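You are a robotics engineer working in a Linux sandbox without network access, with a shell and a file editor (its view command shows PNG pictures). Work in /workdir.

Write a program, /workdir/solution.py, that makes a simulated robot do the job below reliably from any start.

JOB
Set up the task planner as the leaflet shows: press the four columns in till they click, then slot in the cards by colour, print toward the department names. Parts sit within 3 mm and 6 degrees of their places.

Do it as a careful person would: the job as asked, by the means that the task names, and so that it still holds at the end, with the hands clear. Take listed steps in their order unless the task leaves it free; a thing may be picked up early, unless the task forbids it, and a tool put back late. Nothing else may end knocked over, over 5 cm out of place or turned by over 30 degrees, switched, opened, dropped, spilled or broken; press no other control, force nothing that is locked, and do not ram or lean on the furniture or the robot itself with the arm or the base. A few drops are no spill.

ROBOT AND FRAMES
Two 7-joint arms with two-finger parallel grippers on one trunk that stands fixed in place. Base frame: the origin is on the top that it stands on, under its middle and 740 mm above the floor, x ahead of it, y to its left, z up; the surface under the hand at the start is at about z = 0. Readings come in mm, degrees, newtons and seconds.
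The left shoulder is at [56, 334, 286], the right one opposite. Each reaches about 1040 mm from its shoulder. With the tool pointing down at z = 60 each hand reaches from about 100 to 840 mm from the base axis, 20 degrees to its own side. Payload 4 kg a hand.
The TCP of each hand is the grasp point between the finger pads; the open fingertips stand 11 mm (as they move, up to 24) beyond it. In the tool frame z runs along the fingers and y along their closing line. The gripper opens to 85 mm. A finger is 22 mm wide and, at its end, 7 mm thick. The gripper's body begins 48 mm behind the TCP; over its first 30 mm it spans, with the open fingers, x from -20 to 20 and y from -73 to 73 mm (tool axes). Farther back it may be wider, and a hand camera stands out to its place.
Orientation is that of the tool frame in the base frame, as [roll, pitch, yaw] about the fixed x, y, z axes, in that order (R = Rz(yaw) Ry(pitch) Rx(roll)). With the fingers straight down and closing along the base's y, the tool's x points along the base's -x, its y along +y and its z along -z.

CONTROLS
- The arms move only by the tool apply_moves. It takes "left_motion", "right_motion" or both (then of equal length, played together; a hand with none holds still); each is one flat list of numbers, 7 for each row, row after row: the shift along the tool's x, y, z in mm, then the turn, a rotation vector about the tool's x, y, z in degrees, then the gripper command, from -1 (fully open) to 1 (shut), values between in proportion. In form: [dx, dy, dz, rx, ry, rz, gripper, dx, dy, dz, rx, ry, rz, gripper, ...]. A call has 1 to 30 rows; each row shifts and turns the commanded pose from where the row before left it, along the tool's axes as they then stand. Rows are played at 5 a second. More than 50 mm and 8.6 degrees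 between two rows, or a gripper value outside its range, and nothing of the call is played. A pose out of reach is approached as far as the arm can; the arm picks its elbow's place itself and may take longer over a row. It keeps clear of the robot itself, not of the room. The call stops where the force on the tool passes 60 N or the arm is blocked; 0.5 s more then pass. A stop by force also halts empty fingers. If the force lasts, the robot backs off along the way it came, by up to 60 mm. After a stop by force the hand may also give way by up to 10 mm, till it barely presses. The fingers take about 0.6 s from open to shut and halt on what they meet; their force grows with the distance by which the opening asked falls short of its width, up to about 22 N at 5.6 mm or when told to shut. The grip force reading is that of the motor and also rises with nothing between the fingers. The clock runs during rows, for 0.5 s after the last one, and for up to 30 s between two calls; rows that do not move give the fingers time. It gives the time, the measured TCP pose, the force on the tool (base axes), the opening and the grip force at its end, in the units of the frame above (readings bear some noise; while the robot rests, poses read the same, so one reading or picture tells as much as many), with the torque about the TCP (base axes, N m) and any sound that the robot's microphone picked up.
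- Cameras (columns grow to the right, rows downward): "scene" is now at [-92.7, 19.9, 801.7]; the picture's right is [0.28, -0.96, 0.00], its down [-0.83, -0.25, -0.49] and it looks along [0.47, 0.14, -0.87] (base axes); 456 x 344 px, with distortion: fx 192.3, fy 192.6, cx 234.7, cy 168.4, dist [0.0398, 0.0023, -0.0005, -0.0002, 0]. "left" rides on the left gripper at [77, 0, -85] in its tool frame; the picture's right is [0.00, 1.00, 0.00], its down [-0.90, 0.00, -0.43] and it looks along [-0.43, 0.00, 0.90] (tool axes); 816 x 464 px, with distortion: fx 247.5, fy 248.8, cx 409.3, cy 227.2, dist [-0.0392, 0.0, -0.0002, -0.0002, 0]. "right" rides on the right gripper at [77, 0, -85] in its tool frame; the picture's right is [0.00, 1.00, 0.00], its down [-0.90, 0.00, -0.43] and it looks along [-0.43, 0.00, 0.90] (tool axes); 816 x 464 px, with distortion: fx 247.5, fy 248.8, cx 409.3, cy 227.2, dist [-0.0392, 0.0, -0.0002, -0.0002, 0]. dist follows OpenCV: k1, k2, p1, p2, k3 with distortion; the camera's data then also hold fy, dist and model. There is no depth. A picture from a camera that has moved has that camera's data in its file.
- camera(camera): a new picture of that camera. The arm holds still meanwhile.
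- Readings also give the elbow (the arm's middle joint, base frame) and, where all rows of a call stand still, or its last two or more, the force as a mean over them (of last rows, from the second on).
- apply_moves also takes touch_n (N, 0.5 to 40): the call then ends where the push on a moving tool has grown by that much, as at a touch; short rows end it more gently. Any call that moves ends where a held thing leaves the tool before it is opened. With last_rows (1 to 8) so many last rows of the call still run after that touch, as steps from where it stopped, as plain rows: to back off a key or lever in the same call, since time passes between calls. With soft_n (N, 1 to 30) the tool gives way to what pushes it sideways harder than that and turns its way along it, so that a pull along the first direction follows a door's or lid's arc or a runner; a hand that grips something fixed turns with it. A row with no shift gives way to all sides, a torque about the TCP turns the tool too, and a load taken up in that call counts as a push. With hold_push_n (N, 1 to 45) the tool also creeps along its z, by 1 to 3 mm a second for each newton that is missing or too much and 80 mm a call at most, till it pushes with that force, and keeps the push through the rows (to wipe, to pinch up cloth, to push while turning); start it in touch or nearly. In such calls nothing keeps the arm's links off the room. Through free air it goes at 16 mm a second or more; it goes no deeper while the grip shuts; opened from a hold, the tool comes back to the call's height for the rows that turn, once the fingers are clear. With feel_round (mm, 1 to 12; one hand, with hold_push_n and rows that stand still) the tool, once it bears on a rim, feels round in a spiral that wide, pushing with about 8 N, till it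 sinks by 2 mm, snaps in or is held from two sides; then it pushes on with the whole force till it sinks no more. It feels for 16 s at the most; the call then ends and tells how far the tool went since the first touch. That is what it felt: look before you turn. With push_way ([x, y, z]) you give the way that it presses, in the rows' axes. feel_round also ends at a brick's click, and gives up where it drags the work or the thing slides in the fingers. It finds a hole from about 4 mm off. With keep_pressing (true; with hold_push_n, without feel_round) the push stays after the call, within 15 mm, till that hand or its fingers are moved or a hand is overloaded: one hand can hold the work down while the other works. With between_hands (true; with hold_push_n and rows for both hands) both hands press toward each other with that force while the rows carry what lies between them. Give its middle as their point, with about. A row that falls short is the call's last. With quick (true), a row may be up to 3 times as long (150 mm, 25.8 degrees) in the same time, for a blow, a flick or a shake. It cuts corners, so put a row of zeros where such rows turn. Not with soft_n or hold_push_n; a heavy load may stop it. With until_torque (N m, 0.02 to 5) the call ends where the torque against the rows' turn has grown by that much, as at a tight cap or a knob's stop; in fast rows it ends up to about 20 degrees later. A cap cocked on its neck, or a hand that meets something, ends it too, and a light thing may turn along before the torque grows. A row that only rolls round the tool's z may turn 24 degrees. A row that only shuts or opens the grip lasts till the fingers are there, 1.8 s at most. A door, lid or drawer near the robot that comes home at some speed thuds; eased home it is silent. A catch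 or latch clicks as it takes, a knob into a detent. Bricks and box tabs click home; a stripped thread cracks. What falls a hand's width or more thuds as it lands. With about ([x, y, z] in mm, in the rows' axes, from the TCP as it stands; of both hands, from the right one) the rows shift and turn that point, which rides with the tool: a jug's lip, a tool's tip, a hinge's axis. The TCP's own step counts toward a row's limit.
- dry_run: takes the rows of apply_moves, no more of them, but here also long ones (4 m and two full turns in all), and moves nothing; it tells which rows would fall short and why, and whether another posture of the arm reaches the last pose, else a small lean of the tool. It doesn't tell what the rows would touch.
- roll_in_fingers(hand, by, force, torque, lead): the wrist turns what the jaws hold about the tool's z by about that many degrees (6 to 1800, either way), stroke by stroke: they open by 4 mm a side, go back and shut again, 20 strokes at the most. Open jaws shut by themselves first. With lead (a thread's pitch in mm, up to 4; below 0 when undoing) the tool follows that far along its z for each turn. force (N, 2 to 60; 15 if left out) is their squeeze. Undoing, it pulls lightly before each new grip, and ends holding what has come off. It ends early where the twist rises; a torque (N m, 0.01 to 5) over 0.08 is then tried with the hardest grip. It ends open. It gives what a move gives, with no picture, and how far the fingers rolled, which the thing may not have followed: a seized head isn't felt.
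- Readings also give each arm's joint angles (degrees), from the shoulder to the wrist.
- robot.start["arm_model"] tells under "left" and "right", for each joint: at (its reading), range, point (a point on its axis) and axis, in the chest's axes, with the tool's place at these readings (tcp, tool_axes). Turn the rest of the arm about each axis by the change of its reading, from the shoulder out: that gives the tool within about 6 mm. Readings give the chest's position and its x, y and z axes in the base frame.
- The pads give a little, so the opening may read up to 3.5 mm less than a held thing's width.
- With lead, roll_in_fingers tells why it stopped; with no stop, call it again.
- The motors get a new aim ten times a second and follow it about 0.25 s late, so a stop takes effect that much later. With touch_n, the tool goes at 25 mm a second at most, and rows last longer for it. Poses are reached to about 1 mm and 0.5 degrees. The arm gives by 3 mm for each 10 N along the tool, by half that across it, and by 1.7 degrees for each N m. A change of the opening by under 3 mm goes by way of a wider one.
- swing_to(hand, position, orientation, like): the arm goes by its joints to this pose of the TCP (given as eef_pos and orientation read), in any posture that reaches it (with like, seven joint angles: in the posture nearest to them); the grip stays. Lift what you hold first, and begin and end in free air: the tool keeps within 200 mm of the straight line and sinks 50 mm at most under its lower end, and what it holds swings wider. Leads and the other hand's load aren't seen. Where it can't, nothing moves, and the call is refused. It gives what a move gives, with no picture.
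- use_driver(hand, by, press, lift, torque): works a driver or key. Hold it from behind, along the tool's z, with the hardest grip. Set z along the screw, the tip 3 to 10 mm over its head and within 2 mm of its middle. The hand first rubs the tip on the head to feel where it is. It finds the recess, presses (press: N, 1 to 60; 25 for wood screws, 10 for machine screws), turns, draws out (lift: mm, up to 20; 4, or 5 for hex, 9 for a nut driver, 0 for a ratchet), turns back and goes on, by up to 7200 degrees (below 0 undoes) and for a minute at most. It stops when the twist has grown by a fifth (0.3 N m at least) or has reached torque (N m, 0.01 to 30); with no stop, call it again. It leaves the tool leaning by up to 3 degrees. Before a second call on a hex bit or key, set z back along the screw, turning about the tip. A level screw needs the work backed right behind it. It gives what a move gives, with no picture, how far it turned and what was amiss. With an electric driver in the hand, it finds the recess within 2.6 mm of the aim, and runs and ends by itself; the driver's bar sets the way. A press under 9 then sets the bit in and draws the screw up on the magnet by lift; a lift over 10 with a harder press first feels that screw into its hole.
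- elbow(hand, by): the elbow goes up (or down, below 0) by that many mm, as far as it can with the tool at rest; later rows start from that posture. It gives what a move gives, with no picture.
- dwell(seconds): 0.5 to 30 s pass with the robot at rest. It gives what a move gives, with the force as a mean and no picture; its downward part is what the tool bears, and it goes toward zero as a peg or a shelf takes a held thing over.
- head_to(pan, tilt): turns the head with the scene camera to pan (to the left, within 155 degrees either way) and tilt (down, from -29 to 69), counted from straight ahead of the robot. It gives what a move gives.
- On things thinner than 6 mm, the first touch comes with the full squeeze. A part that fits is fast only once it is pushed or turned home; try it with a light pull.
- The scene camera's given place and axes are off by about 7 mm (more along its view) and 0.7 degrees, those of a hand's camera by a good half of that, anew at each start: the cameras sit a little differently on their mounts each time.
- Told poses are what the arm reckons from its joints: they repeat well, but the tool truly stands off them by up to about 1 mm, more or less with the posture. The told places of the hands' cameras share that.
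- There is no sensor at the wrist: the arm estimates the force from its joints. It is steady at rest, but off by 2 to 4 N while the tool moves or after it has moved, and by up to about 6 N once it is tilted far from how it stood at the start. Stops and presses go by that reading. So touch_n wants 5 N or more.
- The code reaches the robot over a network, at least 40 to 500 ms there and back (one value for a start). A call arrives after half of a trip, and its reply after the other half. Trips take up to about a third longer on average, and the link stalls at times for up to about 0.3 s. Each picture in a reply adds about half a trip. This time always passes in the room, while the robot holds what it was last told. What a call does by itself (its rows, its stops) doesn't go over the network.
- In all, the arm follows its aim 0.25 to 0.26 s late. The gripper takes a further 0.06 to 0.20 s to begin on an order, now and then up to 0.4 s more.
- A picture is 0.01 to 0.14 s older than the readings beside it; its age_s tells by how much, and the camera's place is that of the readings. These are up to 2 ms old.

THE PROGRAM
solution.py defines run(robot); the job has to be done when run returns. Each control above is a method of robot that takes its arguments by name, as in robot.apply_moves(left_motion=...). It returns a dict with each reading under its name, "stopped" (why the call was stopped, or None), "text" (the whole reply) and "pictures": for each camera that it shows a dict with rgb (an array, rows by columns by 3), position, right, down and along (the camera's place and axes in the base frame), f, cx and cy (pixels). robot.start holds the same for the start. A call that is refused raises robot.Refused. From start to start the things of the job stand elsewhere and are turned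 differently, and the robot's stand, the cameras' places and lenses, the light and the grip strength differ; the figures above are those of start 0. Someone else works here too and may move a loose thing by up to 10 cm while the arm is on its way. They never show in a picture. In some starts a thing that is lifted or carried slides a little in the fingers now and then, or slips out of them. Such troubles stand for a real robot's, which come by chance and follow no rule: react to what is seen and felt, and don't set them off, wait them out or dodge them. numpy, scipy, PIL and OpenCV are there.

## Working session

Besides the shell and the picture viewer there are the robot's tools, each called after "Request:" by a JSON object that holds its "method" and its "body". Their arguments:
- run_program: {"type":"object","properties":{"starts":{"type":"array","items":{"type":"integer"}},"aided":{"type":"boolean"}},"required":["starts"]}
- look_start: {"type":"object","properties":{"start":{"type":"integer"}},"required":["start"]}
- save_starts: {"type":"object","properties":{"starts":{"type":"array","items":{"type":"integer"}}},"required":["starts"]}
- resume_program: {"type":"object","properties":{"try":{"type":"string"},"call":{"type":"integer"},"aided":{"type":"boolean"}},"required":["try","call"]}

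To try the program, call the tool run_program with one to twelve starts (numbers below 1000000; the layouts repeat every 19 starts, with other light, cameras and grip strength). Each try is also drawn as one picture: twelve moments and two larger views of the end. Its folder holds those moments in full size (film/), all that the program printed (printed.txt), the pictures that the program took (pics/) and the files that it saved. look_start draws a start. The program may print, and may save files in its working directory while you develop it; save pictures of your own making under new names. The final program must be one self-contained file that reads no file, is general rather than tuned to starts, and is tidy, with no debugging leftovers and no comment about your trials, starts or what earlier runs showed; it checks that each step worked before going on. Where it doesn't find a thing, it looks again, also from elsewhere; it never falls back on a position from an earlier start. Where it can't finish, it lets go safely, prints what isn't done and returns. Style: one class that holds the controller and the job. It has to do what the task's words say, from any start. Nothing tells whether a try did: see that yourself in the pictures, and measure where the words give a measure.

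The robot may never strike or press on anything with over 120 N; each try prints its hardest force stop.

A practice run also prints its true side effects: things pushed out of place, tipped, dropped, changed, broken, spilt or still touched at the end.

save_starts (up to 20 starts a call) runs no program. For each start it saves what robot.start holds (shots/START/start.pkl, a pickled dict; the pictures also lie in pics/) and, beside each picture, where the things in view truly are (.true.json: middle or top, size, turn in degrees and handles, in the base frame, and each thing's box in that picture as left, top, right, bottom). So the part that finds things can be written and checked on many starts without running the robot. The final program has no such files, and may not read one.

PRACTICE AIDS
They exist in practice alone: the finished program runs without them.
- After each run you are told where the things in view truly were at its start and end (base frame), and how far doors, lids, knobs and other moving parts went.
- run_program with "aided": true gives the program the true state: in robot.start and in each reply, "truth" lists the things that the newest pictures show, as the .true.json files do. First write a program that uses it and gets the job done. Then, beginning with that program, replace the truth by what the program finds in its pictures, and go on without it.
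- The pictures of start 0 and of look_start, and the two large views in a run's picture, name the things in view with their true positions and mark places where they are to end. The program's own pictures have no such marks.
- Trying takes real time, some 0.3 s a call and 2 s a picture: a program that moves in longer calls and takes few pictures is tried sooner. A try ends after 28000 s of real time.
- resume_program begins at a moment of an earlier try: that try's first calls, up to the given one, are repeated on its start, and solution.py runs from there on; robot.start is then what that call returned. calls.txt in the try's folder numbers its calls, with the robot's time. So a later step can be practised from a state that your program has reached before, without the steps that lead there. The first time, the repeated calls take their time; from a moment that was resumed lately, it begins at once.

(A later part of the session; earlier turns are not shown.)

```bash
cd /workdir && cat src/b_see.py
```

```text
class PlannerJob:
    """Controller of the left arm, and the job that it does."""

    def __init__(self, robot):
        self.robot = robot
        self.reading = robot.start
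        self.mount = CAMERA_MOUNT
        self.offsets = []
        self.aim = self.tool()
        self.opening = 85
        self.clicks = 0

        arm = robot.start['arm_model']['left']
        points = np.array(arm['point']) @ robot.start['chest axes'] + robot.start['chest position']
        self.shoulder = np.r_[points[0, :2], points[1, 2]]
        self.links = norm(np.diff([*points[1::2], self.aim[:3, 3]], axis=0), axis=1)
        self.limits = np.array(arm['range'])[:, 1]
        self.fixtures = [Record(pose=pose(self.shoulder, (0, 0, angle)),
                                boxes=[[-48, 48, -20, 20, -300, 50]]) for angle in (0, 45, 90, 135)]

        self.planner = None
        self.leaflet = None
        self.columns = []
        self.cards = []
        self.rack = []
        self.pattern = {}
        self.filled = []
        self.slotted = []
        self.load = None

    def things(self):
        """Everything whose place is known and that is not in the hand."""
        found = [self.planner, self.leaflet, *self.columns, *self.cards, *self.rack, *self.fixtures]
        return [thing for thing in found if thing and thing is not self.load]

    # ---------------------------------------------------------------- pictures

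    def look(self):
        """Take a picture; return it undistorted, as a grey image and one image for each colour."""
        picture = self.robot.camera(camera='left')['pictures']['left']
        lens = np.array([[picture['f'], 0, picture['cx']], [0, picture['fy'], picture['cy']],
                         [0, 0, 1]])
        height, width = picture['rgb'].shape[:2]
        source = cv2.initUndistortRectifyMap(lens, np.array(picture['dist']), None, lens,
                                             (width, height), cv2.CV_32FC2)[0]
        rgb = cv2.remap(picture['rgb'].astype(np.float32), source, None, cv2.INTER_CUBIC)
        rgb = cv2.GaussianBlur(rgb, (0, 0), 0.6).clip(0) + 4
        grey = rgb.mean(2)
        chroma = np.log(rgb[..., ::2] / rgb[..., 1:2])
        neutral = (grey >= np.percentile(grey, 60)) & (abs(chroma).max(2) < 0.25)
        chroma -= np.median(chroma[neutral], axis=0)
        images, tints = {'grey': grey}, {}
        for colour, (least, hue, borders) in COLOURS.items():
            strength = np.min([chroma @ direction(hue)[:2],
                               *(3 * chroma @ direction(border)[:2] for border in borders)], axis=0)
            images[colour] = np.float32(90 * strength.clip(0) * grey / np.median(grey[neutral]))
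            tints[colour] = np.float32(strength - least).clip(-0.3, 0.5)

        columns, rows = np.meshgrid(np.arange(0.5, width, 2), np.arange(0.5, height, 2))
        far = carry(self.mount, 300 * np.c_[columns.flat, rows.flat, np.ones(rows.size)] @ inv(lens).T)
        covered = blocked(self.mount[:3, 3], far,
                          grown(hand_boxes(self.reading['left_opening'])[3:], 3))
        free = cv2.resize(np.float32(~covered).reshape(rows.shape), (width, height))
        free *= ((source > 3) & (source < (width - 4, height - 4))).all(2)

        camera = pose(picture['position'])
        camera[:3, :3] = Rotation.from_matrix(
            np.c_[picture['right'], picture['down'], picture['along']]).as_matrix()
        tool = camera @ inv(CAMERA_MOUNT)
        before = self.offset()
        self.offsets.append(tool[:3, 3] - self.reading['left_eef_pos'])
        self.aim = pose(self.offset() - before) @ self.aim
        return Record(images=images, tints=tints, free=free, lens=lens, tool=tool)

    def eye(self, view, frame):
        return (inv(frame) @ view.tool @ self.mount)[:3, 3]

    def projection(self, view, frame):
        return view.lens @ (inv(view.tool @ self.mount) @ frame)[:3]

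    def pixels(self, view, frame, points):
        scaled = carry(self.projection(view, frame), points)
        return scaled[..., :2] / np.maximum(scaled[..., 2:], 1e-3)

    def visible(self, view, thing, points):
        seen = sample(view.free, self.pixels(view, thing.pose, points)) > 0.95
        others = [other for other in self.things() + [self.load] if other and other is not thing]
        for other in [thing] + others:
            seen &= ~blocked(self.eye(view, other.pose), carry(inv(other.pose) @ thing.pose, points),
                             grown(other.boxes, -0.8))
        return seen

    def rectify(self, view, image, frame, area, cell):
        """Lay an image on the xy plane of a frame; return it and how well each cell is seen."""
        xs, ys = np.arange(*area[:2], cell), np.arange(*area[2:], cell)[:, None]
        warp = self.projection(view, frame)[:, [0, 1, 3]] @ [[cell, 0, area[0]], [0, cell, area[2]],
                                                             [0, 0, 1]]
        flat, free = (cv2.warpPerspective(layer, warp, (xs.size, ys.size), flags=cv2.WARP_INVERSE_MAP
                                          | cv2.INTER_LINEAR) for layer in (image, view.free))
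        ahead = warp[2, 0] * np.arange(xs.size) + warp[2, 1] * np.arange(ys.size)[:, None] + warp[2, 2]
        x, y, z = self.eye(view, frame)
        steep = max(z, 0) ** 2 / ((xs - x) ** 2 + (ys - y) ** 2 + z ** 2)
        return flat, (free > 0.95) * (ahead > 0) * steep ** 3

    def find_print(self, views, frames, patches, reach, cell):
        """Find a pattern of (x0, x1, y0, y1, brightness) patches in the plane of one of the frames."""
        x0, x1, y0, y1 = patches[0][:4]
        xs, ys = np.arange(x0, x1, cell), np.arange(y0, y1, cell)[:, None]
        template = np.zeros((ys.size, xs.size), np.float32)
        for left, right, low, high, brightness in patches:
            share = ((np.minimum(xs - left, right - xs) / cell + 0.5).clip(0, 1)
                     * (np.minimum(ys - low, high - ys) / cell + 0.5).clip(0, 1))
            template += (share * (brightness - template)) if template.any() else brightness
        images = [cv2.GaussianBlur(view.images['grey'], (0, 0), cell / 3) for view in views]
        area = (x0 - reach[0], x1 + reach[0], y0 - reach[1], y1 + reach[1])
        best = (-1, None)
        for frame in frames:
            flats, weights = map(np.array, zip(*(self.rectify(view, image, frame, area, cell)
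                                                 for view, image in zip(views, images))))
            usual = (flats * weights).sum() / (weights.sum() + 1e-9)
            mosaic = ((flats * weights).sum(0) + 1e-3 * usual) / (weights.sum(0) + 1e-3)
            mosaic[::2, ::2] += 10
            scores = cv2.matchTemplate(mosaic.astype(np.float32), template, cv2.TM_CCOEFF_NORMED)
            _, score, _, spot = cv2.minMaxLoc(scores)
            if score > best[0]:
                best = score, frame @ pose([*(np.multiply(spot, cell) - reach), 0])
        return best

    def match_edges(self, view, thing, reach):
        """Look for the edges of a thing within reach pixels of where they are expected."""
        points, _, bright, facing, outline = np.split(thing.edges, [3, 6, 9, 12], axis=1)
        eye = self.eye(view, thing.pose)
        shows = ((eye - points) * facing).sum(1) >= 0.12 * norm(eye - points, axis=1) * facing.any(1)
        beyond = eye + 3 * (points + 0.5 * outline * bright + 0.05 * Z - eye)
        shows &= ~(outline.any(1) & blocked(eye, beyond, thing.boxes))
        points, along, bright = np.split(thing.edges[shows & self.visible(view, thing, points), :9],
                                         3, axis=1)
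        spots = self.pixels(view, thing.pose, points)
        if not len(spots):
            return Record(view=view, points=points, spots=spots, normals=spots, tried=0)
        tangents = self.pixels(view, thing.pose, points + along) - spots
        tangents /= norm(tangents, axis=1, keepdims=True) + 1e-9
        normals = tangents[:, ::-1] * (-1, 1)
        signs = np.sign(((self.pixels(view, thing.pose, points + bright) - spots) * normals).sum(1))
        steps = np.arange(-reach - 1, reach + 1.1, 0.5)
        lines = spots[:, None] + steps[:, None] * normals[:, None]
        profile = np.mean([sample(view.images[thing.colour], lines + side * tangents[:, None])
                           for side in (-1.5, -0.5, 0.5, 1.5)], axis=0)
        slope = profile[:, 2:] - profile[:, :-2]
        slope = np.where(bright.any(1, keepdims=True), slope * signs[:, None], abs(slope))
        before, here, after, steps = slope[:, :-2], slope[:, 1:-1], slope[:, 2:], steps[2:-2]
        merit = here * ((here > before) & (here >= after)) * (1 - 0.5 * (steps / reach) ** 2)
        found = merit.max(1) > 1.5
        peak = np.flatnonzero(found), merit.argmax(1)[found]
        places = steps[peak[1]] + 0.25 * (before - after)[peak] / (before - 2 * here + after)[peak]
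        return Record(view=view, points=points[found], tried=len(points),
                      spots=spots[found] + places[:, None] * normals[found],
                      normals=normals[found] * np.minimum(here[peak] / 8, 1)[:, None])

    def misfit(self, matches, frame):
        return np.concatenate([((self.pixels(match.view, frame, match.points) - match.spots)
                                * match.normals).sum(1) for match in matches])

    def fit(self, thing, views, spread, reaches=(4, 3, 2, 1.5)):
        """Move a thing onto its edges in the views; return the share of its edges that agree."""
        start, change = thing.pose, np.zeros(6)
        for reach in reaches:
            matches = [self.match_edges(view, thing, reach) for view in views]
            change = solve(lambda x: self.misfit(matches, start @ pose(x[:3], x[3:])),
                           change, spread, max(0.3, reach / 6))
            thing.pose = start @ pose(change[:3], change[3:])
        agreeing = (abs(self.misfit(matches, thing.pose)) < (0.6 if thing.colour == 'grey' else 1)).sum()
        return agreeing / max(sum(match.tried for match in matches), len(thing.edges) / 8)

    # ---------------------------------------------------------------- finding things

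    def find_base(self, views):
        """Find the base by its name strip: anywhere at first, later near its last place."""
        if self.filled:
            frame, reach, turns = raised(self.planner.pose, 10), 150, range(-45, 46, 3)
        else:
            middle = np.mean([view.tool[:3, 3] for view in views], axis=0) * (1, 1, 0) + 10 * Z
            _, frame = self.find_print(views, [pose(middle, (0, 0, yaw)) for yaw in range(0, 360, 10)],
                                       BASE_PRINT, (600, 600), 6)
            reach, turns = 21, [*range(-8, 9, 2), *range(172, 189, 2)]
        score, frame = self.find_print(views, [frame @ pose(turn=(0, 0, yaw)) for yaw in turns],
                                       NAME_PRINT, (reach, reach), 3)
        if score < 0.55:
            return False
        self.planner = self.planner or Record(boxes=list(BASE_BOXES), edges=base_edges(), colour='grey')
        self.planner.pose = raised(frame, -10)
        nearest = min(views, key=lambda view: distance(view.tool, frame))
        return self.fit(self.planner, [nearest], (8, 8, 2, 0.2, 0.2, 3), (8, 5, 3, 2)) > 0.6

    def calibrate(self, views):
        """Find how the camera truly sits on the hand from views of the base from all sides."""
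        base, start, matches = self.planner, self.planner.pose, []
        for view in views:
            base.pose = start
            if self.fit(base, [view], (8, 8, 5, 0.5, 0.5, 2), (12, 8, 5, 3, 2)) > 0.5:
                matches.append(self.match_edges(view, base, 2))

        def errors(x):
            self.mount = CAMERA_MOUNT @ pose(x[:3], x[3:6])
            base.pose = pose((*start[:2, 3] + x[6:8], 0), (0, 0, bearing(start[:, 0]) + x[8]))
            return self.misfit(matches, base.pose)

        if len(matches) < 4:
            return False
        values = np.zeros(9)
        for scale in (10, 2, 0.5, 0.3):
            values = solve(errors, values, (4, 4, 4, 0.5, 0.5, 0.5, 20, 20, 10), scale)
            errors(values)
            if scale < 1:
                matches = [self.match_edges(match.view, base, 1.5) for match in matches]
        return self.fit(base, views, (1, 1, 0.1, 0.01, 0.01, 0.5), (1.5,)) > 0.6

    def find_leaflet(self, views):
        """Find the leaning leaflet by the layout of its pictures."""
        sheet = pose(turn=(60, 0, -90))
        stands = [pose((x, self.planner.pose[1, 3], 0), (0, 0, yaw))
                  for x, yaw in product(range(340, 680, 20), range(-30, 31, 6))]
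        views = sorted(views, key=lambda view: distance(view.tool, self.planner.pose))[:4]
        for reach, cell in (((320, 0), 8), ((20, 0), 4), ((8, 0), 2)):
            score, frame = self.find_print(views, [stand @ sheet for stand in stands],
                                           LEAFLET_PRINT, reach, cell)
            stands = [frame @ inv(sheet) @ pose((x * cell, 0, 0), (0, 0, yaw * cell))
                      for x, yaw in product((-1.5, -0.75, 0, 0.75, 1.5), (-0.5, -0.25, 0, 0.25, 0.5))]
        self.leaflet = Record(pose=frame, boxes=[LEAFLET_BOX]) if score > 0.4 else None
        return self.leaflet is not None

    def read_leaflet(self, view):
        """Read the colour for each slot from the picture of the finished planner."""
        best = -np.inf
        for x, y in product(np.arange(-8, 9), repeat=2):
            points = LEAFLET_CARDS[:, :, None] + [(x + side, y, 0) for side in (-4, -2, 0, 2, 4)]
            spots = self.pixels(view, self.leaflet.pose, points)
            tints = np.array([sample(view.tints[colour], spots).clip(-0.1, 0.1).mean(2)
                              for colour in COLOURS])
            if tints.max(0).sum() > best:
                best = tints.max(0).sum()
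                self.pattern = {slot: list(COLOURS)[tints[:, slot[0], slot[1]].argmax()]
                                for slot in np.ndindex(4, 4) if tints[:, slot[0], slot[1]].max() > -0.02}

    def spot_cards(self, views):
        """Return the upright cards that show as a coloured line at two heights in the rack."""
        area, cell, cards = (70, 700, -500, 900), 1.25, []
        for colour in COLOURS:
            votes, total = 0, 0.02
            for view in views:
                (low, seen_low), (high, seen_high) = (
                    self.rectify(view, view.tints[colour], pose((CARD_TOP_IN_RACK - depth) * Z),
                                 area, cell) for depth in (17, 4))
                weight = np.minimum(seen_low, seen_high)
                votes, total = votes + weight * (np.minimum(low, high) > 0), total + weight
            lines = cv2.dilate(np.uint8(votes > 0.5 * total), np.ones((3, 3)))
            for contour in cv2.findContours(lines, cv2.RETR_EXTERNAL, cv2.CHAIN_APPROX_SIMPLE)[0]:
                middle, (length, width), yaw = cv2.minAreaRect(contour)
                if length < width:
                    length, width, yaw = width, length, yaw + 90
                if 34 < length * cell < 62 and width * cell < 16:
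                    place = *(np.multiply(middle, cell) + area[::2]), CARD_TOP_IN_RACK
                    cards.append(Record(pose=pose(place, (0, 0, yaw)), colour=colour,
                                        boxes=CARD_BOXES, edges=card_edges(), width=2))
        return [card for card in cards if all(
            gap(card.pose, CARD_BOXES, other.pose, other.boxes) > 3
            for other in (self.planner, self.leaflet))]

    def ink(self, card, views, side):
        """Tell how strongly the brightness varies along the middle of one face of a card."""
        xs = np.arange(-20, 20.1)
        points = np.array([[(x, side, z) for x in xs] for z in (-14, -11.5, -9)])
        amounts, weights = [0], [1e-6]
        for view in views:
            eye = self.eye(view, card.pose)
            slant = side * eye[1] / norm(eye)
            if slant > 0.25 and self.visible(view, card, points[0]).all():
                lines = np.log(sample(view.images['grey'], self.pixels(view, card.pose, points))).T
                amounts.append((lines - np.vander(xs, 3) @ np.polyfit(xs, lines, 2)).std())
                weights.append((slant / norm(eye)) ** 2 * 1e4)
        return np.average(amounts, weights=weights) if len(amounts) > 1 else np.nan

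    def find_cards(self, views):
        """Find the cards in the rack and the side on which each is printed."""
        self.cards, self.rack = self.spot_cards(views), []
        self.cards = [card for card in self.cards
                      if self.fit(card, views, (4, 4, 0.5, 0.1, 0.1, 4)) > 0.35]
        fronts = [np.nan_to_num(self.ink(card, views, -1) - self.ink(card, views, 1))
                  * -card.pose[:3, 1] for card in self.cards]
        for card, front in zip(self.cards, fronts):
            if (front + 0.5 * np.mean(fronts, axis=0)) @ card.pose[:3, 1] > 0:
                card.pose = card.pose @ pose(turn=(0, 0, 180))
            self.rack.append(Record(pose=card.pose, boxes=[RACK_BOX]))

    def dark_lines(self, view):
        """Return the ends of the thin dark lines in a view, as rays from the camera."""
        grey = view.images['grey']
        around = cv2.morphologyEx(grey, cv2.MORPH_CLOSE,
                                  cv2.getStructuringElement(cv2.MORPH_ELLIPSE, (11, 11)))
        darkness, ends = (around - grey) / (around + 6) * view.free, []
        for level in (0.2, 0.35):
            for contour in cv2.findContours(np.uint8(darkness > level), cv2.RETR_LIST,
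                                            cv2.CHAIN_APPROX_NONE)[0]:
                if 20 < len(contour) < 260:
                    points = contour[:, 0] - contour.mean((0, 1))
                    _, extent, (along, _) = np.linalg.svd(points, full_matrices=False)
                    if extent[0] > 3.5 * extent[1]:
                        ends.append([(*contour.mean((0, 1)) + along * reach, 1)
                                     for reach in np.sort(points @ along)[[0, -1]]])
        return np.reshape(ends, (-1, 2, 3)) @ inv(self.projection(view, pose())[:, :3]).T

    def slot_contrast(self, view, column):
        """Tell how dark the four slots of a column look; NaN for those that the view can't show."""
        points = np.array([[[(x, y + side, z) for side in (-6, -2.4, -1.2, 0, 1.2, 2.4, 6)]
                            for x in (-16, -8, 0, 8, 16)] for y, z in zip(SLOTS, TREADS)])
        spots = self.pixels(view, column.pose, points)
        grey = sample(view.images['grey'], spots).mean(1)
        tread = grey[:, [0, -1]].min(1)
        eye = self.eye(view, column.pose)
        corners, sight = points[:, ::4, ::6].reshape(-1, 3), eye - points[:, 2, 3]
        seen = (sample(view.free, spots[:, ::4, ::6]).min((1, 2)) > 0.95)
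        seen &= ~blocked(eye, corners + 0.2 * Z, COLUMN_BOXES).reshape(4, 4).any(1)
        seen &= sight[:, 2] > 0.6 * norm(sight, axis=1)
        return np.where(seen, (tread - grey[:, 1:-1].min(1)) / (abs(tread) + 6), np.nan)

    def find_columns(self, views):
        """Find the loose columns by their four dark slots."""
        self.columns, guesses, edges = [], [], column_edges()
        for view in views:
            eye, rays = self.eye(view, pose()), self.dark_lines(view)
            rays = rays[(rays[..., 2] < -0.4).all(1)]
            for y, z in zip(SLOTS, TREADS):
                for first, last in eye + rays * (z + 4 - eye[2]) / rays[..., 2:]:
                    for flip in (0, 180) if abs(norm(last - first) - 41) < 8 else ():
                        frame = pose((first + last) / 2, (0, 0, bearing(last - first) + flip))
                        column = Record(pose=frame @ pose((0, -y, -z)), boxes=COLUMN_BOXES,
                                        edges=edges, colour='grey', width=56)
                        contrast = self.slot_contrast(view, column)
                        if (contrast > 0.15).sum() >= 3 and not (contrast < 0.05).any():
                            contrast = np.array([self.slot_contrast(other, column) for other in views])
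                            guesses.append((np.nansum(contrast.clip(0, 0.3) - 0.1), column))
        for _, column in sorted(guesses, key=lambda guess: -guess[0]):
            if all(gap(column.pose, COLUMN_BOXES, other.pose, other.boxes) > -6
                   for other in self.things()):
                near = sorted(views, key=lambda view: norm(self.eye(view, column.pose)))[:3]
                if self.fit(column, near, (6, 6, 3, 2, 2, 4), (5, 3, 2, 1.5)) > 0.65:
                    self.columns.append(column)
        return len(self.columns) + len(self.filled) == 4
```

```bash
cd /workdir && cat src/c_move.py src/z_dev.py
```

```text
    # ---------------------------------------------------------------- the arm and its way

    def offset(self):
        """Mean shift from the told place of the tool to the place that its camera tells."""
        return np.mean(self.offsets, axis=0) if self.offsets else np.zeros(3)

    def tool(self):
        return pose(self.reading['left_eef_pos'] + self.offset(), self.reading['left_orientation'])

    def tool_at(self, joints):
        """Tool pose for joint angles, by an arm model without the small sideways offsets."""
        upper = Rotation.from_euler('ZYZ', joints[:3] * (-1, 1, 1), degrees=True)
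        lower = upper * Rotation.from_euler('y', joints[3], degrees=True)
        hand = lower * Rotation.from_euler('ZYZ', joints[4:] + (0, 0, 180), degrees=True)
        frame = pose(self.shoulder + self.links @ [link.apply(Z) for link in (upper, lower, hand)])
        frame[:3, :3] = hand.as_matrix()
        return frame

    def posture(self, frame):
        """Return the easiest joint angles for a tool pose and their strain, infinite if none do."""
        upper, lower, hand = self.links
        wrist = frame[:3, 3] - hand * frame[:3, 2] - self.shoulder
        bend = np.arccos(np.clip((wrist @ wrist - upper ** 2 - lower ** 2) / (2 * upper * lower), -1, 1))
        swivel = np.radians(np.arange(-80, 81, 5))
        out, side = lower * np.sin(bend) * np.array([np.cos(swivel), np.sin(swivel)])
        reach = np.sqrt((wrist[:2] @ wrist[:2] - side ** 2).clip(0))
        arm = np.c_[np.arctan2(wrist[1], wrist[0]) - np.arctan2(side, reach),
                    np.arctan2(reach, wrist[2]) - np.arctan2(out, upper + lower * np.cos(bend)), swivel]
        elbow = Rotation.from_euler('ZYZ', arm) * Rotation.from_euler('y', bend)
        rest = (elbow.inv() * Rotation.from_matrix(frame[:3, :3] * (-1, -1, 1))).as_euler('ZYZ')
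        joints = np.degrees(np.c_[arm * (-1, 1, 1), np.full(len(arm), bend), rest])
        spare = self.limits - abs(joints)
        strain = (abs(joints[:, 2] + 10) / 20 + (50 - spare[:, 6]).clip(0) / 7
                  + (8 - spare[:, 3]).clip(0) + (20 - spare[:, 5]).clip(0) / 3)
        strain[(spare < (25, 5, 5, 1.5, 15, 5, 15)).any(1) | (reach < 40) | (bend < 0.5)] = np.inf
        return joints[strain.argmin()], strain.min()

    def bodies(self, frame, opening=None):
        """Poses and boxes of the hand and what it holds, with the tool at a frame."""
        hand = frame, hand_boxes(self.reading['left_opening'] if opening is None else opening)
        return [hand, (frame @ self.load.in_hand, self.load.boxes)] if self.load else [hand]

    def clearance(self, bodies):
        """Least distance from the bodies to the table and to the known things."""
        gaps = [self.lowest(bodies)]
        for thing, (frame, boxes) in product(self.things(), bodies):
            if distance(frame, thing.pose) < abs(np.array(thing.boxes)).max() * 1.5 + 200:
                gaps.append(gap(frame, boxes, thing.pose, thing.boxes))
        return min(gaps)

    @staticmethod
    def lowest(bodies):
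        return min((frame[2, 3] + (np.reshape(boxes, (-1, 3, 2)) * frame[2, :3, None]).min(2).sum(1)).min()
                   for frame, boxes in bodies)

    def note(self, reading):
        """Keep the readings of a call, count the catches that hold, and notice a lost load."""
        self.reading = reading
        heard = str(reading.get('heard'))
        self.clicks += heard.count('snap') - heard.count('pop')
        if self.load and reading['left_opening'] < 0.85 * self.load.width - 0.7:
            self.load.pose, self.load = self.load.home, None

    def move(self, goal, step=40, rest=0, touch=None):
        """Move straight to a pose in rows of step mm; tell whether nothing stopped the hand."""
        start = self.aim
        shift, turn = goal[:3, 3] - start[:3, 3], turn_between(start, goal)
        count = int(np.ceil(max(1, norm(shift) / step, norm(turn) / min(8, step))))
        grip = 1 - self.opening / 42.5
        rows = [[*Rotation.from_rotvec(-turn * row / count, degrees=True).apply(
            shift @ start[:3, :3] / count), *turn / count, grip] for row in range(count)]
        rows += [[0] * 6 + [grip]] * rest
        guard = {'touch_n': touch} if touch else {}
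        for first in range(0, len(rows), 30):
            self.note(self.robot.apply_moves(
                left_motion=np.ravel(rows[first:first + 30]).tolist(), **guard))
            if self.reading['stopped']:
                self.aim = self.tool()
                if "row's line" in self.reading['text']:
                    share = (self.aim[:3, 3] - start[:3, 3]) @ shift / (shift @ shift + 1e-9)
                    self.aim = pose(share * shift) @ start
                return False
        self.aim = goal
        return distance(self.tool(), goal) < 5

    def settle(self, goal):
        """Move to a pose slowly and take out what the arm stays short of it."""
        self.move(goal, step=8, rest=2)
        if 0.5 < distance(self.tool(), goal) < 5:
            self.aim = pose(self.tool()[:3, 3] - goal[:3, 3]) @ goal
            self.move(goal, rest=1)
        return distance(self.tool(), goal) < 5

    def set_fingers(self, opening):
        self.opening = opening
        self.move(self.aim, rest=3)

    def perch(self, frame, height):
        """Return the pose above a frame at which the hand and its load are at least height up."""
        return raised(frame, max(0, height - self.lowest(self.bodies(frame))))

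    def swing(self, goal):
        """Go to a pose by the joints if that way stays high and clear; tell whether it did."""
        joints, strain = self.posture(goal)
        now = np.array(self.reading['left_joint angles'])
        error = self.aim[:3, 3] - self.tool_at(now)[:3, 3]
        for share in np.linspace(0, 1, 25)[1:]:
            bodies = self.bodies(pose((1 - share) * error) @ self.tool_at(now + share * (joints - now)))
            if np.isinf(strain) or self.lowest(bodies) < TRAVEL_HEIGHT - 8 or self.clearance(bodies) < 12:
                return False
        try:
            self.note(self.robot.swing_to(
                hand='left', position=(goal[:3, 3] - self.offset()).tolist(), like=joints.tolist(),
                orientation=Rotation.from_matrix(goal[:3, :3]).as_euler('xyz', degrees=True).tolist()))
        except self.robot.Refused:
            return False
        self.aim = self.tool() if self.reading['stopped'] else goal
        return not self.reading['stopped']

    def travel(self, goal):
        """Bring the hand to a pose over the top of the work; tell whether it got there."""
        if norm((goal - self.aim)[:2, 3]) < 12 and norm(turn_between(self.aim, goal)) < 10:
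            return self.move(goal, step=20, rest=1)
        for extra, least in ((0, 0), (35, 0), (35, 260), (90, 260), (160, 300)):
            ends = []
            for frame in (self.aim, goal):
                high = self.perch(frame, TRAVEL_HEIGHT + extra)
                outward = high[:3, 3] - self.shoulder
                away = max(0, least - norm(outward[:2])) * direction(bearing(outward))
                ends.append([high, pose(away) @ high])
            for frame in ends[0]:
                if distance(frame, self.aim) > 1:
                    self.move(frame, step=25)
            if self.swing(ends[1][1]):
                return ((distance(ends[1][0], self.aim) < 1 or self.move(ends[1][0], step=25))
                        and self.move(goal, step=25, rest=1))
        return False

    def look_at(self, target, heading, lean=12, away=350):
        """Look at a point with the camera leaning off the vertical; return the views obtained."""
        for turn, farther in product((0, 25, -25, 50, -50), (0, 40, 90)):
            sight = np.sin(np.radians(lean)) * direction(heading + turn) - np.cos(np.radians(lean)) * Z
            frame = (pointing_down(target - (away + farther) * sight, heading + turn, lean - 12)
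                     @ pose(-CAMERA_MOUNT[:3, 3]))
            bodies = self.bodies(frame)
            if (self.posture(frame)[1] < 12 and self.clearance(bodies) > 25
                    and self.lowest(bodies) > TRAVEL_HEIGHT - 10 and self.travel(frame)):
                return [self.look()]
        return []

    def search(self, find, views, middle, what):
        """Try find on the views, adding views from ever farther round a point till it succeeds."""
        views = list(views)
        for count in range(14):
            if views and find(views):
                return
            angle = 137.5 * count
            views += self.look_at(middle * (1, 1, 0) + 60 * count ** 0.5 * direction(angle), angle + 180)
        raise RuntimeError(f'{what} not found')

    def park(self):
        """Draw both hands back from the leaflet and put the right one out of the way."""
        hand = pose(self.reading['right_eef_pos'], self.reading['right_orientation'])
        shoulder = self.shoulder * (1, -1, 0)
        for angle in (bearing(hand[:3, 3] - shoulder), -55):
            turn = angle - bearing(hand[:3, 3] - shoulder)
            goal = pose(turn=(0, 0, turn)) @ hand
            goal[:3, 3] = shoulder + 310 * direction(angle) + 380 * Z
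            self.note(self.robot.swing_to(
                hand='right', position=goal[:3, 3].tolist(),
                orientation=Rotation.from_matrix(goal[:3, :3]).as_euler('xyz', degrees=True).tolist(),
                like=(self.reading['right_joint angles'] + turn * np.eye(7)[0]).tolist()))
            hand = pose(self.reading['right_eef_pos'], self.reading['right_orientation'])
        self.fixtures.append(Record(pose=hand, boxes=hand_boxes(85)))
        self.move(pose((340 - self.aim[0, 3], 0, max(0, 290 - self.aim[2, 3]))) @ self.aim)


# ---- dev logging
import pickle as _pk, time as _tm, traceback as _tb
np.set_printoptions(suppress=True, precision=1, linewidth=250)
_LOG = []; _REC = []
def _fmt(a):
    if isinstance(a, np.ndarray) and a.shape == (4, 4):
        return str(np.r_[a[:3, 3], Rotation.from_matrix(a[:3, :3]).as_euler('xyz', degrees=True)])
    return f'{a:.2f}' if isinstance(a, float) else str(a)
def _log(*a): _LOG.append(' '.join(map(_fmt, a)))
class _Proxy:
    def __init__(s, r): s.r = r; s.start = r.start; s.Refused = r.Refused; s.n = 0
    def __getattr__(s, name):
        def f(**k):
            s.n += 1
            try: r = getattr(s.r, name)(**k)
            except s.Refused as e:
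                _log(f'#{s.n}', name, 'REFUSED', str(e)[:300]); _REC.append((name, k, str(e))); raise
            _REC.append((name, k, {a: ({c: {x: y for x, y in p.items() if x != 'rgb'} for c, p in b.items()} if a == 'pictures' else b) for a, b in r.items()}))
            if 't' in r and 'left_eef_pos' in r:
                _log(f'#{s.n}', name[:5], len(k.get('left_motion', [])) // 7, k.get('touch_n', ''), 't', r['t'], np.r_[r['left_eef_pos']], 'F', np.r_[r['left_contact_force']], 'o', r['left_opening'],
                     ('J ' + str(np.round(r['left_joint angles']).astype(int))) if name == 'swing_to' else '', ('HEARD ' + str(r['heard'])) if r.get('heard') else '', ('STOP ' + str(r['stopped'])[:110]) if r['stopped'] else '')
            else: _log(f'#{s.n}', name, r['text'][:200] if name == 'dry_run' else '')
            return r
        return f
def _wrap(name, show):
    f = getattr(PlannerJob, name)
    def g(self, *a, **k):
        before = a[0].pose if name == 'fit' else None
        if not show and name != 'fit': _log('>', name)
        r = f(self, *a, **k)
        if name == 'fit': _log('   fit', 'planner' if a[0] is self.planner else a[0].colour, float(r), inv(before) @ a[0].pose)
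        elif show: _log('<', name, *show(self, a, r))
        return r
    setattr(PlannerJob, name, g)
PlannerJob.log = staticmethod(_log)
for _n in ('fit', 'locate_cards', 'locate_columns', 'locate_planner', 'put_back', 'release', 'press_at'): _wrap(_n, None)
for _n in ('sight', 'pick', 'insert', 'find_base'): _wrap(_n, lambda s, a, r: [r])
_wrap('calibrate', lambda s, a, r: [r, inv(CAMERA_MOUNT) @ s.mount, s.planner.pose])
_wrap('find_leaflet', lambda s, a, r: [r, s.leaflet and s.leaflet.pose])
_wrap('read_leaflet', lambda s, a, r: [' '.join(''.join(s.pattern.get((p, r), '-')[0] for p in range(4)) for r in (3, 2, 1, 0))])
_wrap('find_cards', lambda s, a, r: [len(s.cards), ' '.join(f'{c.colour[0]}{bearing(c.pose[:, 0]):.0f}' for c in s.cards)])
_wrap('find_columns', lambda s, a, r: [r, *(c.pose for c in s.columns)])
_wrap('look_holding', lambda s, a, r: [inv(s.load.in_hand)])
_STATES = {}
def _snap(name):
    f = getattr(PlannerJob, name)
    def g(self, *a):
        _STATES[self.robot.n] = _pk.dumps({k: v for k, v in vars(self).items() if k not in ('robot', 'reading')}); _log('STATE', self.robot.n)
        return f(self, *a)
    setattr(PlannerJob, name, g)
for _n in ('set_column', 'set_card'): _snap(_n)
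_RESUME = None
def run(robot):
    t = _tm.time()
    if _RESUME:
        job = PlannerJob.__new__(PlannerJob); vars(job).update(_pk.loads(_RESUME)); job.robot = _Proxy(robot); job.reading = robot.start; job.work = job.assemble
    else: job = PlannerJob(_Proxy(robot))
    try: job.run()
    except Exception: print(_tb.format_exc()[-900:])
    n = lambda k: sum(k in l for l in _LOG)
    print('real', round(_tm.time() - t), 'sim', job.reading['t'], 'calls', job.robot.n, {k: n(k) for k in ('snap', 'pop', 'thud', 'left the tool', 'sight False', 'pick False', 'insert False', 'short', 'locate_', 'press_at', 'REFUSED') if n(k)})
    open('log.txt', 'w').write('\n'.join(_LOG) + '\n'); _pk.dump((robot.start, _REC), open('rec.pkl', 'wb')); _pk.dump(_STATES, open('states.pkl', 'wb'))
```

```bash
cd /workdir && cat src/d_job.py
```

```text
    # ---------------------------------------------------------------- looking round

    def survey(self):
        """Find the base, calibrate the camera on it, and find the leaflet, cards and columns."""
        views = [view for y in range(700, -200, -170) for view in self.look_at((290, y, 0), 90)]
        self.search(self.find_base, views, np.array([300, 250, 0]), 'base')
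        middle = self.planner.pose[:3, 3]
        self.search(self.find_leaflet, views, middle, 'leaflet')
        for _ in range(3):
            close = [view for heading in (90, 180, 270, 0)
                     for view in self.look_at(self.planner.pose[:3, 3], heading, 15, 255)]
            if self.calibrate(close):
                break
            self.locate_planner()
        else:
            raise RuntimeError('the camera could not be calibrated on the base')
        views += close
        self.search(lambda views: self.find_cards(views) or len(self.cards) > 5, views,
                    middle - 300 * Y, 'cards')
        self.locate_cards()
        self.study_leaflet(views)
        self.search(self.find_columns, views, middle + 330 * Y, 'four columns')

    def study_leaflet(self, views):
        """Read the leaflet, from several places if it doesn't tally with the cards in the rack."""
        for turn, away in ((0, 260), (15, 220), (-15, 300), (0, 340)):
            sheet = self.leaflet.pose
            close = self.look_at(carry(sheet, LEAFLET_CARDS.mean((0, 1))),
                                 bearing(sheet[:, 0]) + 90 + turn, 45, away)
            if close and self.find_leaflet(close + views[:6]):
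                self.read_leaflet(close[0])
                if Counter(self.pattern.values()) == Counter(card.colour for card in self.cards):
                    return
        raise RuntimeError('the leaflet and the cards in the rack do not tally')

    def locate_planner(self):
        self.search(self.find_base, [], self.planner.pose[:3, 3], 'base')

    def locate_columns(self):
        middle = np.mean([column.pose[:3, 3] for column in self.columns], axis=0)
        self.search(self.find_columns, [], middle, 'loose columns')

    def locate_cards(self):
        """Look at the rack from all sides until the cards that are still needed have been found."""
        needed = len(self.pattern) - len(self.slotted) if self.pattern else 15
        views = []
        for turn in (0, 20, -20):
            middle = np.median([card.pose[:3, 3] for card in self.cards or self.rack], axis=0)
            across = bearing((self.cards or self.rack)[0].pose[:, 1]) + turn
            for heading, lean in ((90, 12), (0, 42), (270, 12), (180, 42)):
                views += self.look_at(middle, across + heading, lean, 225)
            self.find_cards(views)
            if len(self.cards) >= needed:
                return

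    # ---------------------------------------------------------------- picking and placing

    def effort(self, frame, opening, margin):
        """Strain of coming down to a tool pose; infinite if the hand or the arm can't."""
        strain = max(self.posture(raised(frame, height))[1] for height in (-5, 120))
        if np.isinf(strain):
            return strain
        hand = hand_boxes(opening)
        room = min(self.clearance([(raised(frame, height), hand)]) for height in (0, 25, 60))
        return strain + max(0, 6 - room) / 2 if room > margin else np.inf

    def plan(self, things, seats, grasps, spare):
        """Share the things out among the seats; return (effort, thing, grasp) for each seat."""
        width, grasps = things[0].width, sorted(grasps, key=lambda grasp: grasp[0])

        @cache
        def picking(thing, way):
            return grasps[way][0] + self.effort(things[thing].pose @ grasps[way][1], width + 14, 3)

        @cache
        def placing(seat, way):
            return self.effort(self.planner.pose @ seats[seat] @ grasps[way][1], width + spare, 1)

        efforts = np.full((len(seats), len(things)), np.inf)
        ways = np.zeros(efforts.shape, int)
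        for (seat, thing), (way, (cost, _)) in product(np.ndindex(efforts.shape), enumerate(grasps)):
            least = efforts[seat, thing]
            if cost < least and picking(thing, way) < least:
                if picking(thing, way) + placing(seat, way) < least:
                    efforts[seat, thing], ways[seat, thing] = picking(thing, way) + placing(seat, way), way
        plans = [(np.inf, None, None)] * len(seats)
        for seat, thing in zip(*linear_sum_assignment(efforts.clip(0, 1000) ** 2)):
            plans[seat] = efforts[seat, thing], things[thing], grasps[ways[seat, thing]][1]
        return plans

    def sight(self, thing, grasp):
        """Bring the open hand over a column or card; tell whether it is seen there."""
        self.set_fingers(thing.width + 16)
        if thing.colour == 'grey':
            heights, spread = (90, 50), (6, 6, 3, 3, 3, 4)
        else:
            heights, spread = (36,), (0.2, 5, 0.1, 0.1, 0.1, 1)
        return all(self.travel(raised(thing.pose @ grasp, height))
                   and self.fit(thing, [self.look()], spread, (7, 4, 3, 2)) > 0.55
                   for height in heights)

    def pick(self, thing, grasp):
        """Grip a thing that the hand stands over and lift it; tell whether it is held."""
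        goal = thing.pose @ grasp
        self.settle(raised(goal, 45 if thing.colour == 'grey' else 25))
        if self.move(goal, step=4, touch=8):
            self.set_fingers(0)
            if -0.06 * thing.width - 0.9 < self.reading['left_opening'] - thing.width < 2:
                thing.in_hand, thing.home, self.load = inv(grasp), thing.pose, thing
            else:
                self.set_fingers(thing.width + 16)
        self.move(raised(goal, 50), step=8)
        return self.load is not None

    def look_holding(self):
        """Take a picture, and find in it how the load now sits in the hand."""
        view, load = self.look(), self.load
        load.pose = view.tool @ load.in_hand
        if load.colour == 'grey':
            share = self.fit(load, [view], (1, 4, 4, 4, 0.7, 0.7), (9, 6, 4, 3, 2, 1.5))
        else:
            edges, load.edges = load.edges, held_card_edges()
            share = self.fit(load, [view], (5, 1, 0.01, 0.01, 0.01, 0.01), (10, 5, 3, 2))
            load.edges = edges
        if share > 0.6:
            load.in_hand = inv(view.tool) @ load.pose
        load.pose = view.tool @ load.in_hand
        return view

    def over(self, seat, height):
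        """Tool pose that holds the load at a height above a seat of the planner."""
        return raised(self.planner.pose @ seat @ inv(self.load.in_hand), height)

    def planner_in_place(self, view):
        """Correct the place of the planner from a view, or else look for it afresh."""
        if self.fit(self.planner, [view], (5, 5, 1, 0.1, 0.1, 2), (6, 4, 2, 1.5)) > 0.6:
            return True
        self.locate_planner()
        return False

    def line_up(self, seat, height):
        """Bring the load to a height above a seat, looking on the way; tell whether it is there."""
        if distance(self.aim, self.over(seat, height)) > 12:
            if not (self.travel(self.perch(self.over(seat, height), TRAVEL_HEIGHT)) and self.load
                    and self.planner_in_place(self.look_holding())):
                return False
            if not self.move(self.over(seat, height), step=5, rest=2, touch=8):
                self.move(raised(self.aim, 12), step=6, rest=2)
        return bool(self.load) and self.planner_in_place(self.look_holding())

    def insert(self, seat, rim, end, force):
        """Lower the load into a seat, from above its rim to an end; tell whether it went in."""
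        for nudge in (0 * X, 0 * X, 1.5 * X, -1.5 * X, 1.2 * Y, -1.2 * Y):
            if self.load and self.line_up(seat, rim + 15):
                clicks, floor = self.clicks, self.over(seat, 0)[2, 3]
                start, goal = (self.over(seat @ pose(nudge), height) for height in (rim + 9, end))
                self.settle(start)
                self.move(goal, step=1.5, touch=force)
                self.log('short', round(self.tool()[2, 3] - floor, 1), self.clicks)
                if self.load and (self.tool()[2, 3] - floor < 0.7 * rim - 2 or self.clicks > clicks):
                    return True
                self.move(raised(start, 6), step=6, rest=2)
        return False

    def release(self, spare, aside=(0, 0, 0)):
        """Open the fingers just clear of the load and draw them away upward."""
        self.opening, self.load = self.load.width + spare, None
        self.move(pose(aside) @ self.aim, rest=3)
        self.move(raised(self.aim, 30), step=8)

    def put_back(self):
        """Set the load down where it came from."""
        home = self.load.home @ inv(self.load.in_hand)
        if self.travel(raised(home, 50)) and self.load:
            self.settle(raised(home, 45))
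            self.move(raised(home, -10), step=2, touch=6)
        if self.load:
            self.load.pose = self.load.home
            self.release(8)

    def press(self, top, grasp, force):
        """Push down with the shut fingers on a spot of the planner; tell how high it stands."""
        spot = raised(self.planner.pose @ top @ pose(-3 * Y) @ grasp, CARD_GRIP)
        self.opening = 0
        if not self.travel(raised(spot, 28)):
            return np.inf
        touched = not self.move(raised(spot, -10), step=2, touch=force)
        height = self.tool()[2, 3] - spot[2, 3]
        self.log('pressed', round(height, 1), touched, self.clicks)
        self.move(raised(spot, 40), step=10)
        return height if touched else -np.inf

    def press_at(self, top, force):
        """Go to a spot of the planner, make sure of its place and press on it."""
        grasp = min(card_grasps(), key=lambda way: way[0] + self.effort(
            raised(self.planner.pose @ top @ way[1], CARD_GRIP + 5), 0, 1))[1]
        self.set_fingers(0)
        for _ in range(3):
            if (self.travel(self.perch(self.planner.pose @ top @ grasp, TRAVEL_HEIGHT + 10))
                    and self.planner_in_place(self.look())):
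                return self.press(top, grasp, force)
        return np.inf

    def add_to_planner(self, thing, seat):
        self.planner.boxes += shifted(thing.boxes, seat[:3, 3])
        if thing.colour == 'grey':
            self.planner.edges = np.vstack([self.planner.edges, np.c_[carry(seat, thing.edges[:, :3]),
                                                                      thing.edges[:, 3:]]])
        self.columns = [column for column in self.columns if column is not thing]
        self.cards = [card for card in self.cards if card is not thing]

    # ---------------------------------------------------------------- the job

    def next_column(self):
        """Choose the pocket to fill next, the hardest first, with its column and grasp."""
        pockets = [pocket for pocket in range(4) if pocket not in self.filled]
        plans = self.plan(self.columns, [column_seat(pocket) for pocket in pockets],
                          column_grasps(), 4)
        options = [(effort + 4 * any(abs(pocket - other) == 1 for other in self.filled),
                    pocket, column, grasp)
                   for pocket, (effort, column, grasp) in zip(pockets, plans) if np.isfinite(effort)]
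        if not options:
            raise RuntimeError('no way to grip a column and reach its pocket')
        return max(options, key=lambda option: option[0])[1:]

    def set_column(self):
        for _ in range(8):
            pocket, column, grasp = self.next_column()
            seat = column_seat(pocket)
            self.log('column', pocket, column.pose, grasp)
            if not self.sight(column, grasp):
                self.locate_columns()
            elif self.pick(column, grasp) and self.insert(seat, 8, -10, 14):
                away = (pocket - 1 in self.filled) - (pocket + 1 in self.filled)
                self.release(3.6, 0.8 * away * self.planner.pose[:3, 0])
                self.add_to_planner(column, seat)
                self.filled.append(pocket)
                return
            elif self.load:
                self.put_back()
        raise RuntimeError('a column would not go in')

    def latch_columns(self):
        """Press on the columns in turn, as long as not all of them have been heard to hold."""
        for pocket in self.filled * 2:
            if self.clicks < len(self.filled):
                top = raised(card_seat(pocket, 3), 0 if (pocket, 3) in self.slotted else -CARD_HEAD)
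                self.press_at(top, 14)
        self.clicks = len(self.filled)

    def next_card(self, slot):
        """Choose the card for a slot so that the others of its colour can be placed too."""
        colour = self.pattern[slot]
        slots = [other for other in self.pattern
                 if self.pattern[other] == colour and other not in self.slotted]
        cards = [card for card in self.cards if card.colour == colour]
        if not cards:
            return np.inf, None, None
        return self.plan(cards, [raised(card_seat(*other), 16) for other in slots], card_grasps(),
                         6)[slots.index(slot)]

    def set_card(self, slot):
        """Bring a card's tongue into its slot, let it slide down and press it home."""
        seat = card_seat(*slot)
        for _ in range(8):
            effort, card, grasp = self.next_card(slot)
            self.log('card', slot, effort, card and card.pose, grasp)
            if np.isinf(effort) or not self.sight(card, grasp):
                self.locate_cards()
            elif self.pick(card, grasp) and self.insert(seat, CARD_LENGTH - CARD_HEAD, 18, 6):
                self.release(6)
                if abs(self.press(seat, grasp, 8)) < 4:
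                    self.add_to_planner(card, seat)
                    self.slotted.append(slot)
                    return
            elif self.load:
                self.put_back()

    def assemble(self):
        while len(self.filled) < 4:
            self.set_column()
        for slot in sorted(self.pattern, key=lambda slot: (-slot[1], slot[0])):
            if slot not in self.slotted:
                self.latch_columns()
                self.set_card(slot)
        self.latch_columns()

    def work(self):
        self.park()
        self.survey()
        self.assemble()

    def run(self):
        try:
            self.work()
        except (RuntimeError, self.robot.Refused) as trouble:
            print('Stopped:', trouble)
        if self.load:
            self.put_back()
        self.move(self.perch(self.aim, 220), step=25)
        print(f'{len(self.filled)} of 4 columns and {len(self.slotted)} of {len(self.pattern)} cards')


def run(robot):
    PlannerJob(robot).run()
```

```bash
cd /workdir && cat dev/off.py && cat sm.sh lg.sh && ls runs runs/014_start4 | head -60; ls dev; ls shots | head -30
```

```text
"""offline helpers"""
import pickle, numpy as np, cv2, time, glob, json, sys
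from types import SimpleNamespace as NS
np.set_printoptions(suppress=True,precision=2,linewidth=200)
def load():
    g={}; exec(compile(''.join(open(f).read() for f in sorted(glob.glob('/workdir/src/[a-y]_*.py'))),'sol','exec'),g); return NS(**g)
S=load()
class Fake:
    def __init__(s,start): s.start=start
    def camera(s,camera): return {'pictures':{'left':s.pic}}
def job(i):
    st=pickle.load(open(f'/workdir/shots/{i%19}/start.pkl','rb')); return S.PlannerJob(Fake(st))
def view(j,l):
    j.robot.pic=l['pic']; j.reading=dict(j.reading,left_opening=l['opening'],left_eef_pos=np.array(l['pos'],float),left_orientation=l['ori']); v=j.look(); v.tag=l.get('tag'); v.rgb=l['pic']['rgb']; return v
def data(i):
    d=pickle.load(open(f'/workdir/data/s{i}.pkl','rb')); j=job(i); return j,[view(j,l) for l in d['log']],d['truth']
def xyyaw(T): return np.r_[T[:3,3],S.bearing(T[:,0])]
def spy(j,name,out):
    f=getattr(j,name)
    def g(*a,**k): r=f(*a,**k); out.append(r); return r
    setattr(j,name,g)
def draw(j,v,things,sc=2,key='grey',reach=1.5):
    g=v.images[key]; g=(255*(g.clip(0,255)/255)**.6) if key=='grey' else (g*4+100).clip(0,255)
    im=cv2.cvtColor(g.astype(np.uint8),cv2.COLOR_GRAY2BGR); im[...,2]=np.where(v.free<.95,np.minimum(im[...,2].astype(int)+50,255),im[...,2])
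    im=cv2.resize(im,None,fx=sc,fy=sc,interpolation=cv2.INTER_CUBIC)
    for t in things:
        m=j.match_edges(v,t,reach)
        for u in j.pixels(v,t.pose,t.edges[j.visible(v,t,t.edges[:,:3]),:3]): cv2.circle(im,tuple(np.round((u+.5)*sc-.5).astype(int).tolist()),1,(255,0,0),-1)
        for u in j.pixels(v,t.pose,m.points): cv2.circle(im,tuple(np.round((u+.5)*sc-.5).astype(int).tolist()),1,(0,255,0),-1)
    return im[::-1,::-1].copy()
import re,os
def run_dir(n): return sorted(glob.glob(f'/workdir/runs/{int(n):03d}_*'))[0] if str(n).isdigit() else '/workdir/runs/'+n
class Run:
    """recorded try: views by call number"""
    def __init__(s,n):
        s.d=run_dir(n); s.start,s.rec=pickle.load(open(s.d+'/rec.pkl','rb')); s.log=open(s.d+'/log.txt').read().split('\n'); s.j=S.PlannerJob(Fake(s.start))
        s.cams=[i+1 for i,r in enumerate(s.rec) if r[0]=='camera']
        m=[l for l in s.log if l.startswith('< calibrate True')]
        if m:
            a=[np.array(x.split(),float) for x in re.findall(r'\[([^\]]*)\]',m[-1])]; s.j.mount=S.CAMERA_MOUNT@S.pose(a[0][:3],a[0][3:])
            s.j.planner=NS(pose=S.pose(a[1][:3],a[1][3:]),boxes=list(S.BASE_BOXES),edges=S.base_edges(),colour='grey')
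        m=[l for l in s.log if l.startswith('< find_leaflet True')]
        if m: a=np.array(re.findall(r'\[([^\]]*)\]',m[-1])[0].split(),float); s.j.leaflet=NS(pose=S.pose(a[:3],a[3:]),boxes=[S.LEAFLET_BOX])
    def png(s,n): return sorted((f for f in glob.glob(f'{s.d}/pics/*.png') if '/000_' not in f),key=lambda f:int(os.path.basename(f).split('_')[0]))[s.cams.index(n)-len(s.cams)]
    def view(s,n):
        cam=s.rec[n-1][1]['camera']; p=dict(s.rec[n-1][2]['pictures'][cam]); p['rgb']=cv2.imread(s.png(n))[...,::-1].copy()
        s.j.reading=[r[2] for r in s.rec[:n] if isinstance(r[2],dict) and 'left_eef_pos' in r[2]][-1]; s.j.robot.pic=p; v=s.j.look(); v.rgb=p['rgb']; v.n=n; return v
    def line(s,n): return next(i for i,l in enumerate(s.log) if l.startswith(f'#{n} '))
    def cams_between(s,a,b): return [n for n in s.cams if a<s.line(n)<b]
    def find(s,t): return [i for i,l in enumerate(s.log) if l.startswith(t)]
for d in "$@"; do echo == $d; grep -E "HEARD|^short|^pressed|^column|^card|False|^> (locate|put|press)|left the tool|REFUSED" runs/$d/log.txt | sed -E 's/^#([0-9]+) .*HEARD ([a-z, ]*).*/#\1:\2/; s/^#([0-9]+) .*left the tool.*/#\1:LOST/; s/^#.*REFUSED.*/R/; s/^(column [0-9]).*\[.*\[[^]]* ([-0-9.]+) +([-0-9.]+) *\]/| \1 t\2/; s/^card \(([0-9]), ([0-9])\).* ([-0-9.]+) +([-0-9.]+) *\]/| c\1\2 t\3/; s/^short (\S+).*/s\1/; s/^pressed (\S+) (\S).*/p\1\2/; s/^[<>] //' | tr '\n' ' ' | sed 's/  */ /g; s/ t-\?0\.//g; s/0 / /g; s/0T/T/g'; echo; done
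sed -n "$2p" runs/$1/log.txt | sed 's/STOP stopped in row \([0-9]*\).*/STOP\1/; s/  */ /g; s/\[ /[/g; s/-0\. /0. /g' | grep -v 'camera $' | cut -c1-150
runs:
002_start1
003_start0
004_start0
005_start0
005_start13
005_start4
006_start1
006_start10
006_start11
006_start12
006_start14
006_start2
006_start3
006_start5
006_start6
006_start7
006_start8
006_start9
007_start15
007_start16
007_start17
007_start18
008_start0
009_start0
010_start0
011_start0
012_start0
013_start0
014_start0
014_start1
014_start2
014_start3
014_start4
014_start5

runs/014_start4:
calls.txt
film
film.png
log.txt
pics
printed.txt
rec.pkl
solution.py
states.pkl
cam.py
e1.py
e2.py
e3.py
e4.py
e5.py
e6.py
fit.py
k0.py
kin.py
mo2.py
mot.py
off.py
x_flat.py
0
1
10
11
12
13
14
15
16
17
18
2
3
4
5
6
7
8
9
```

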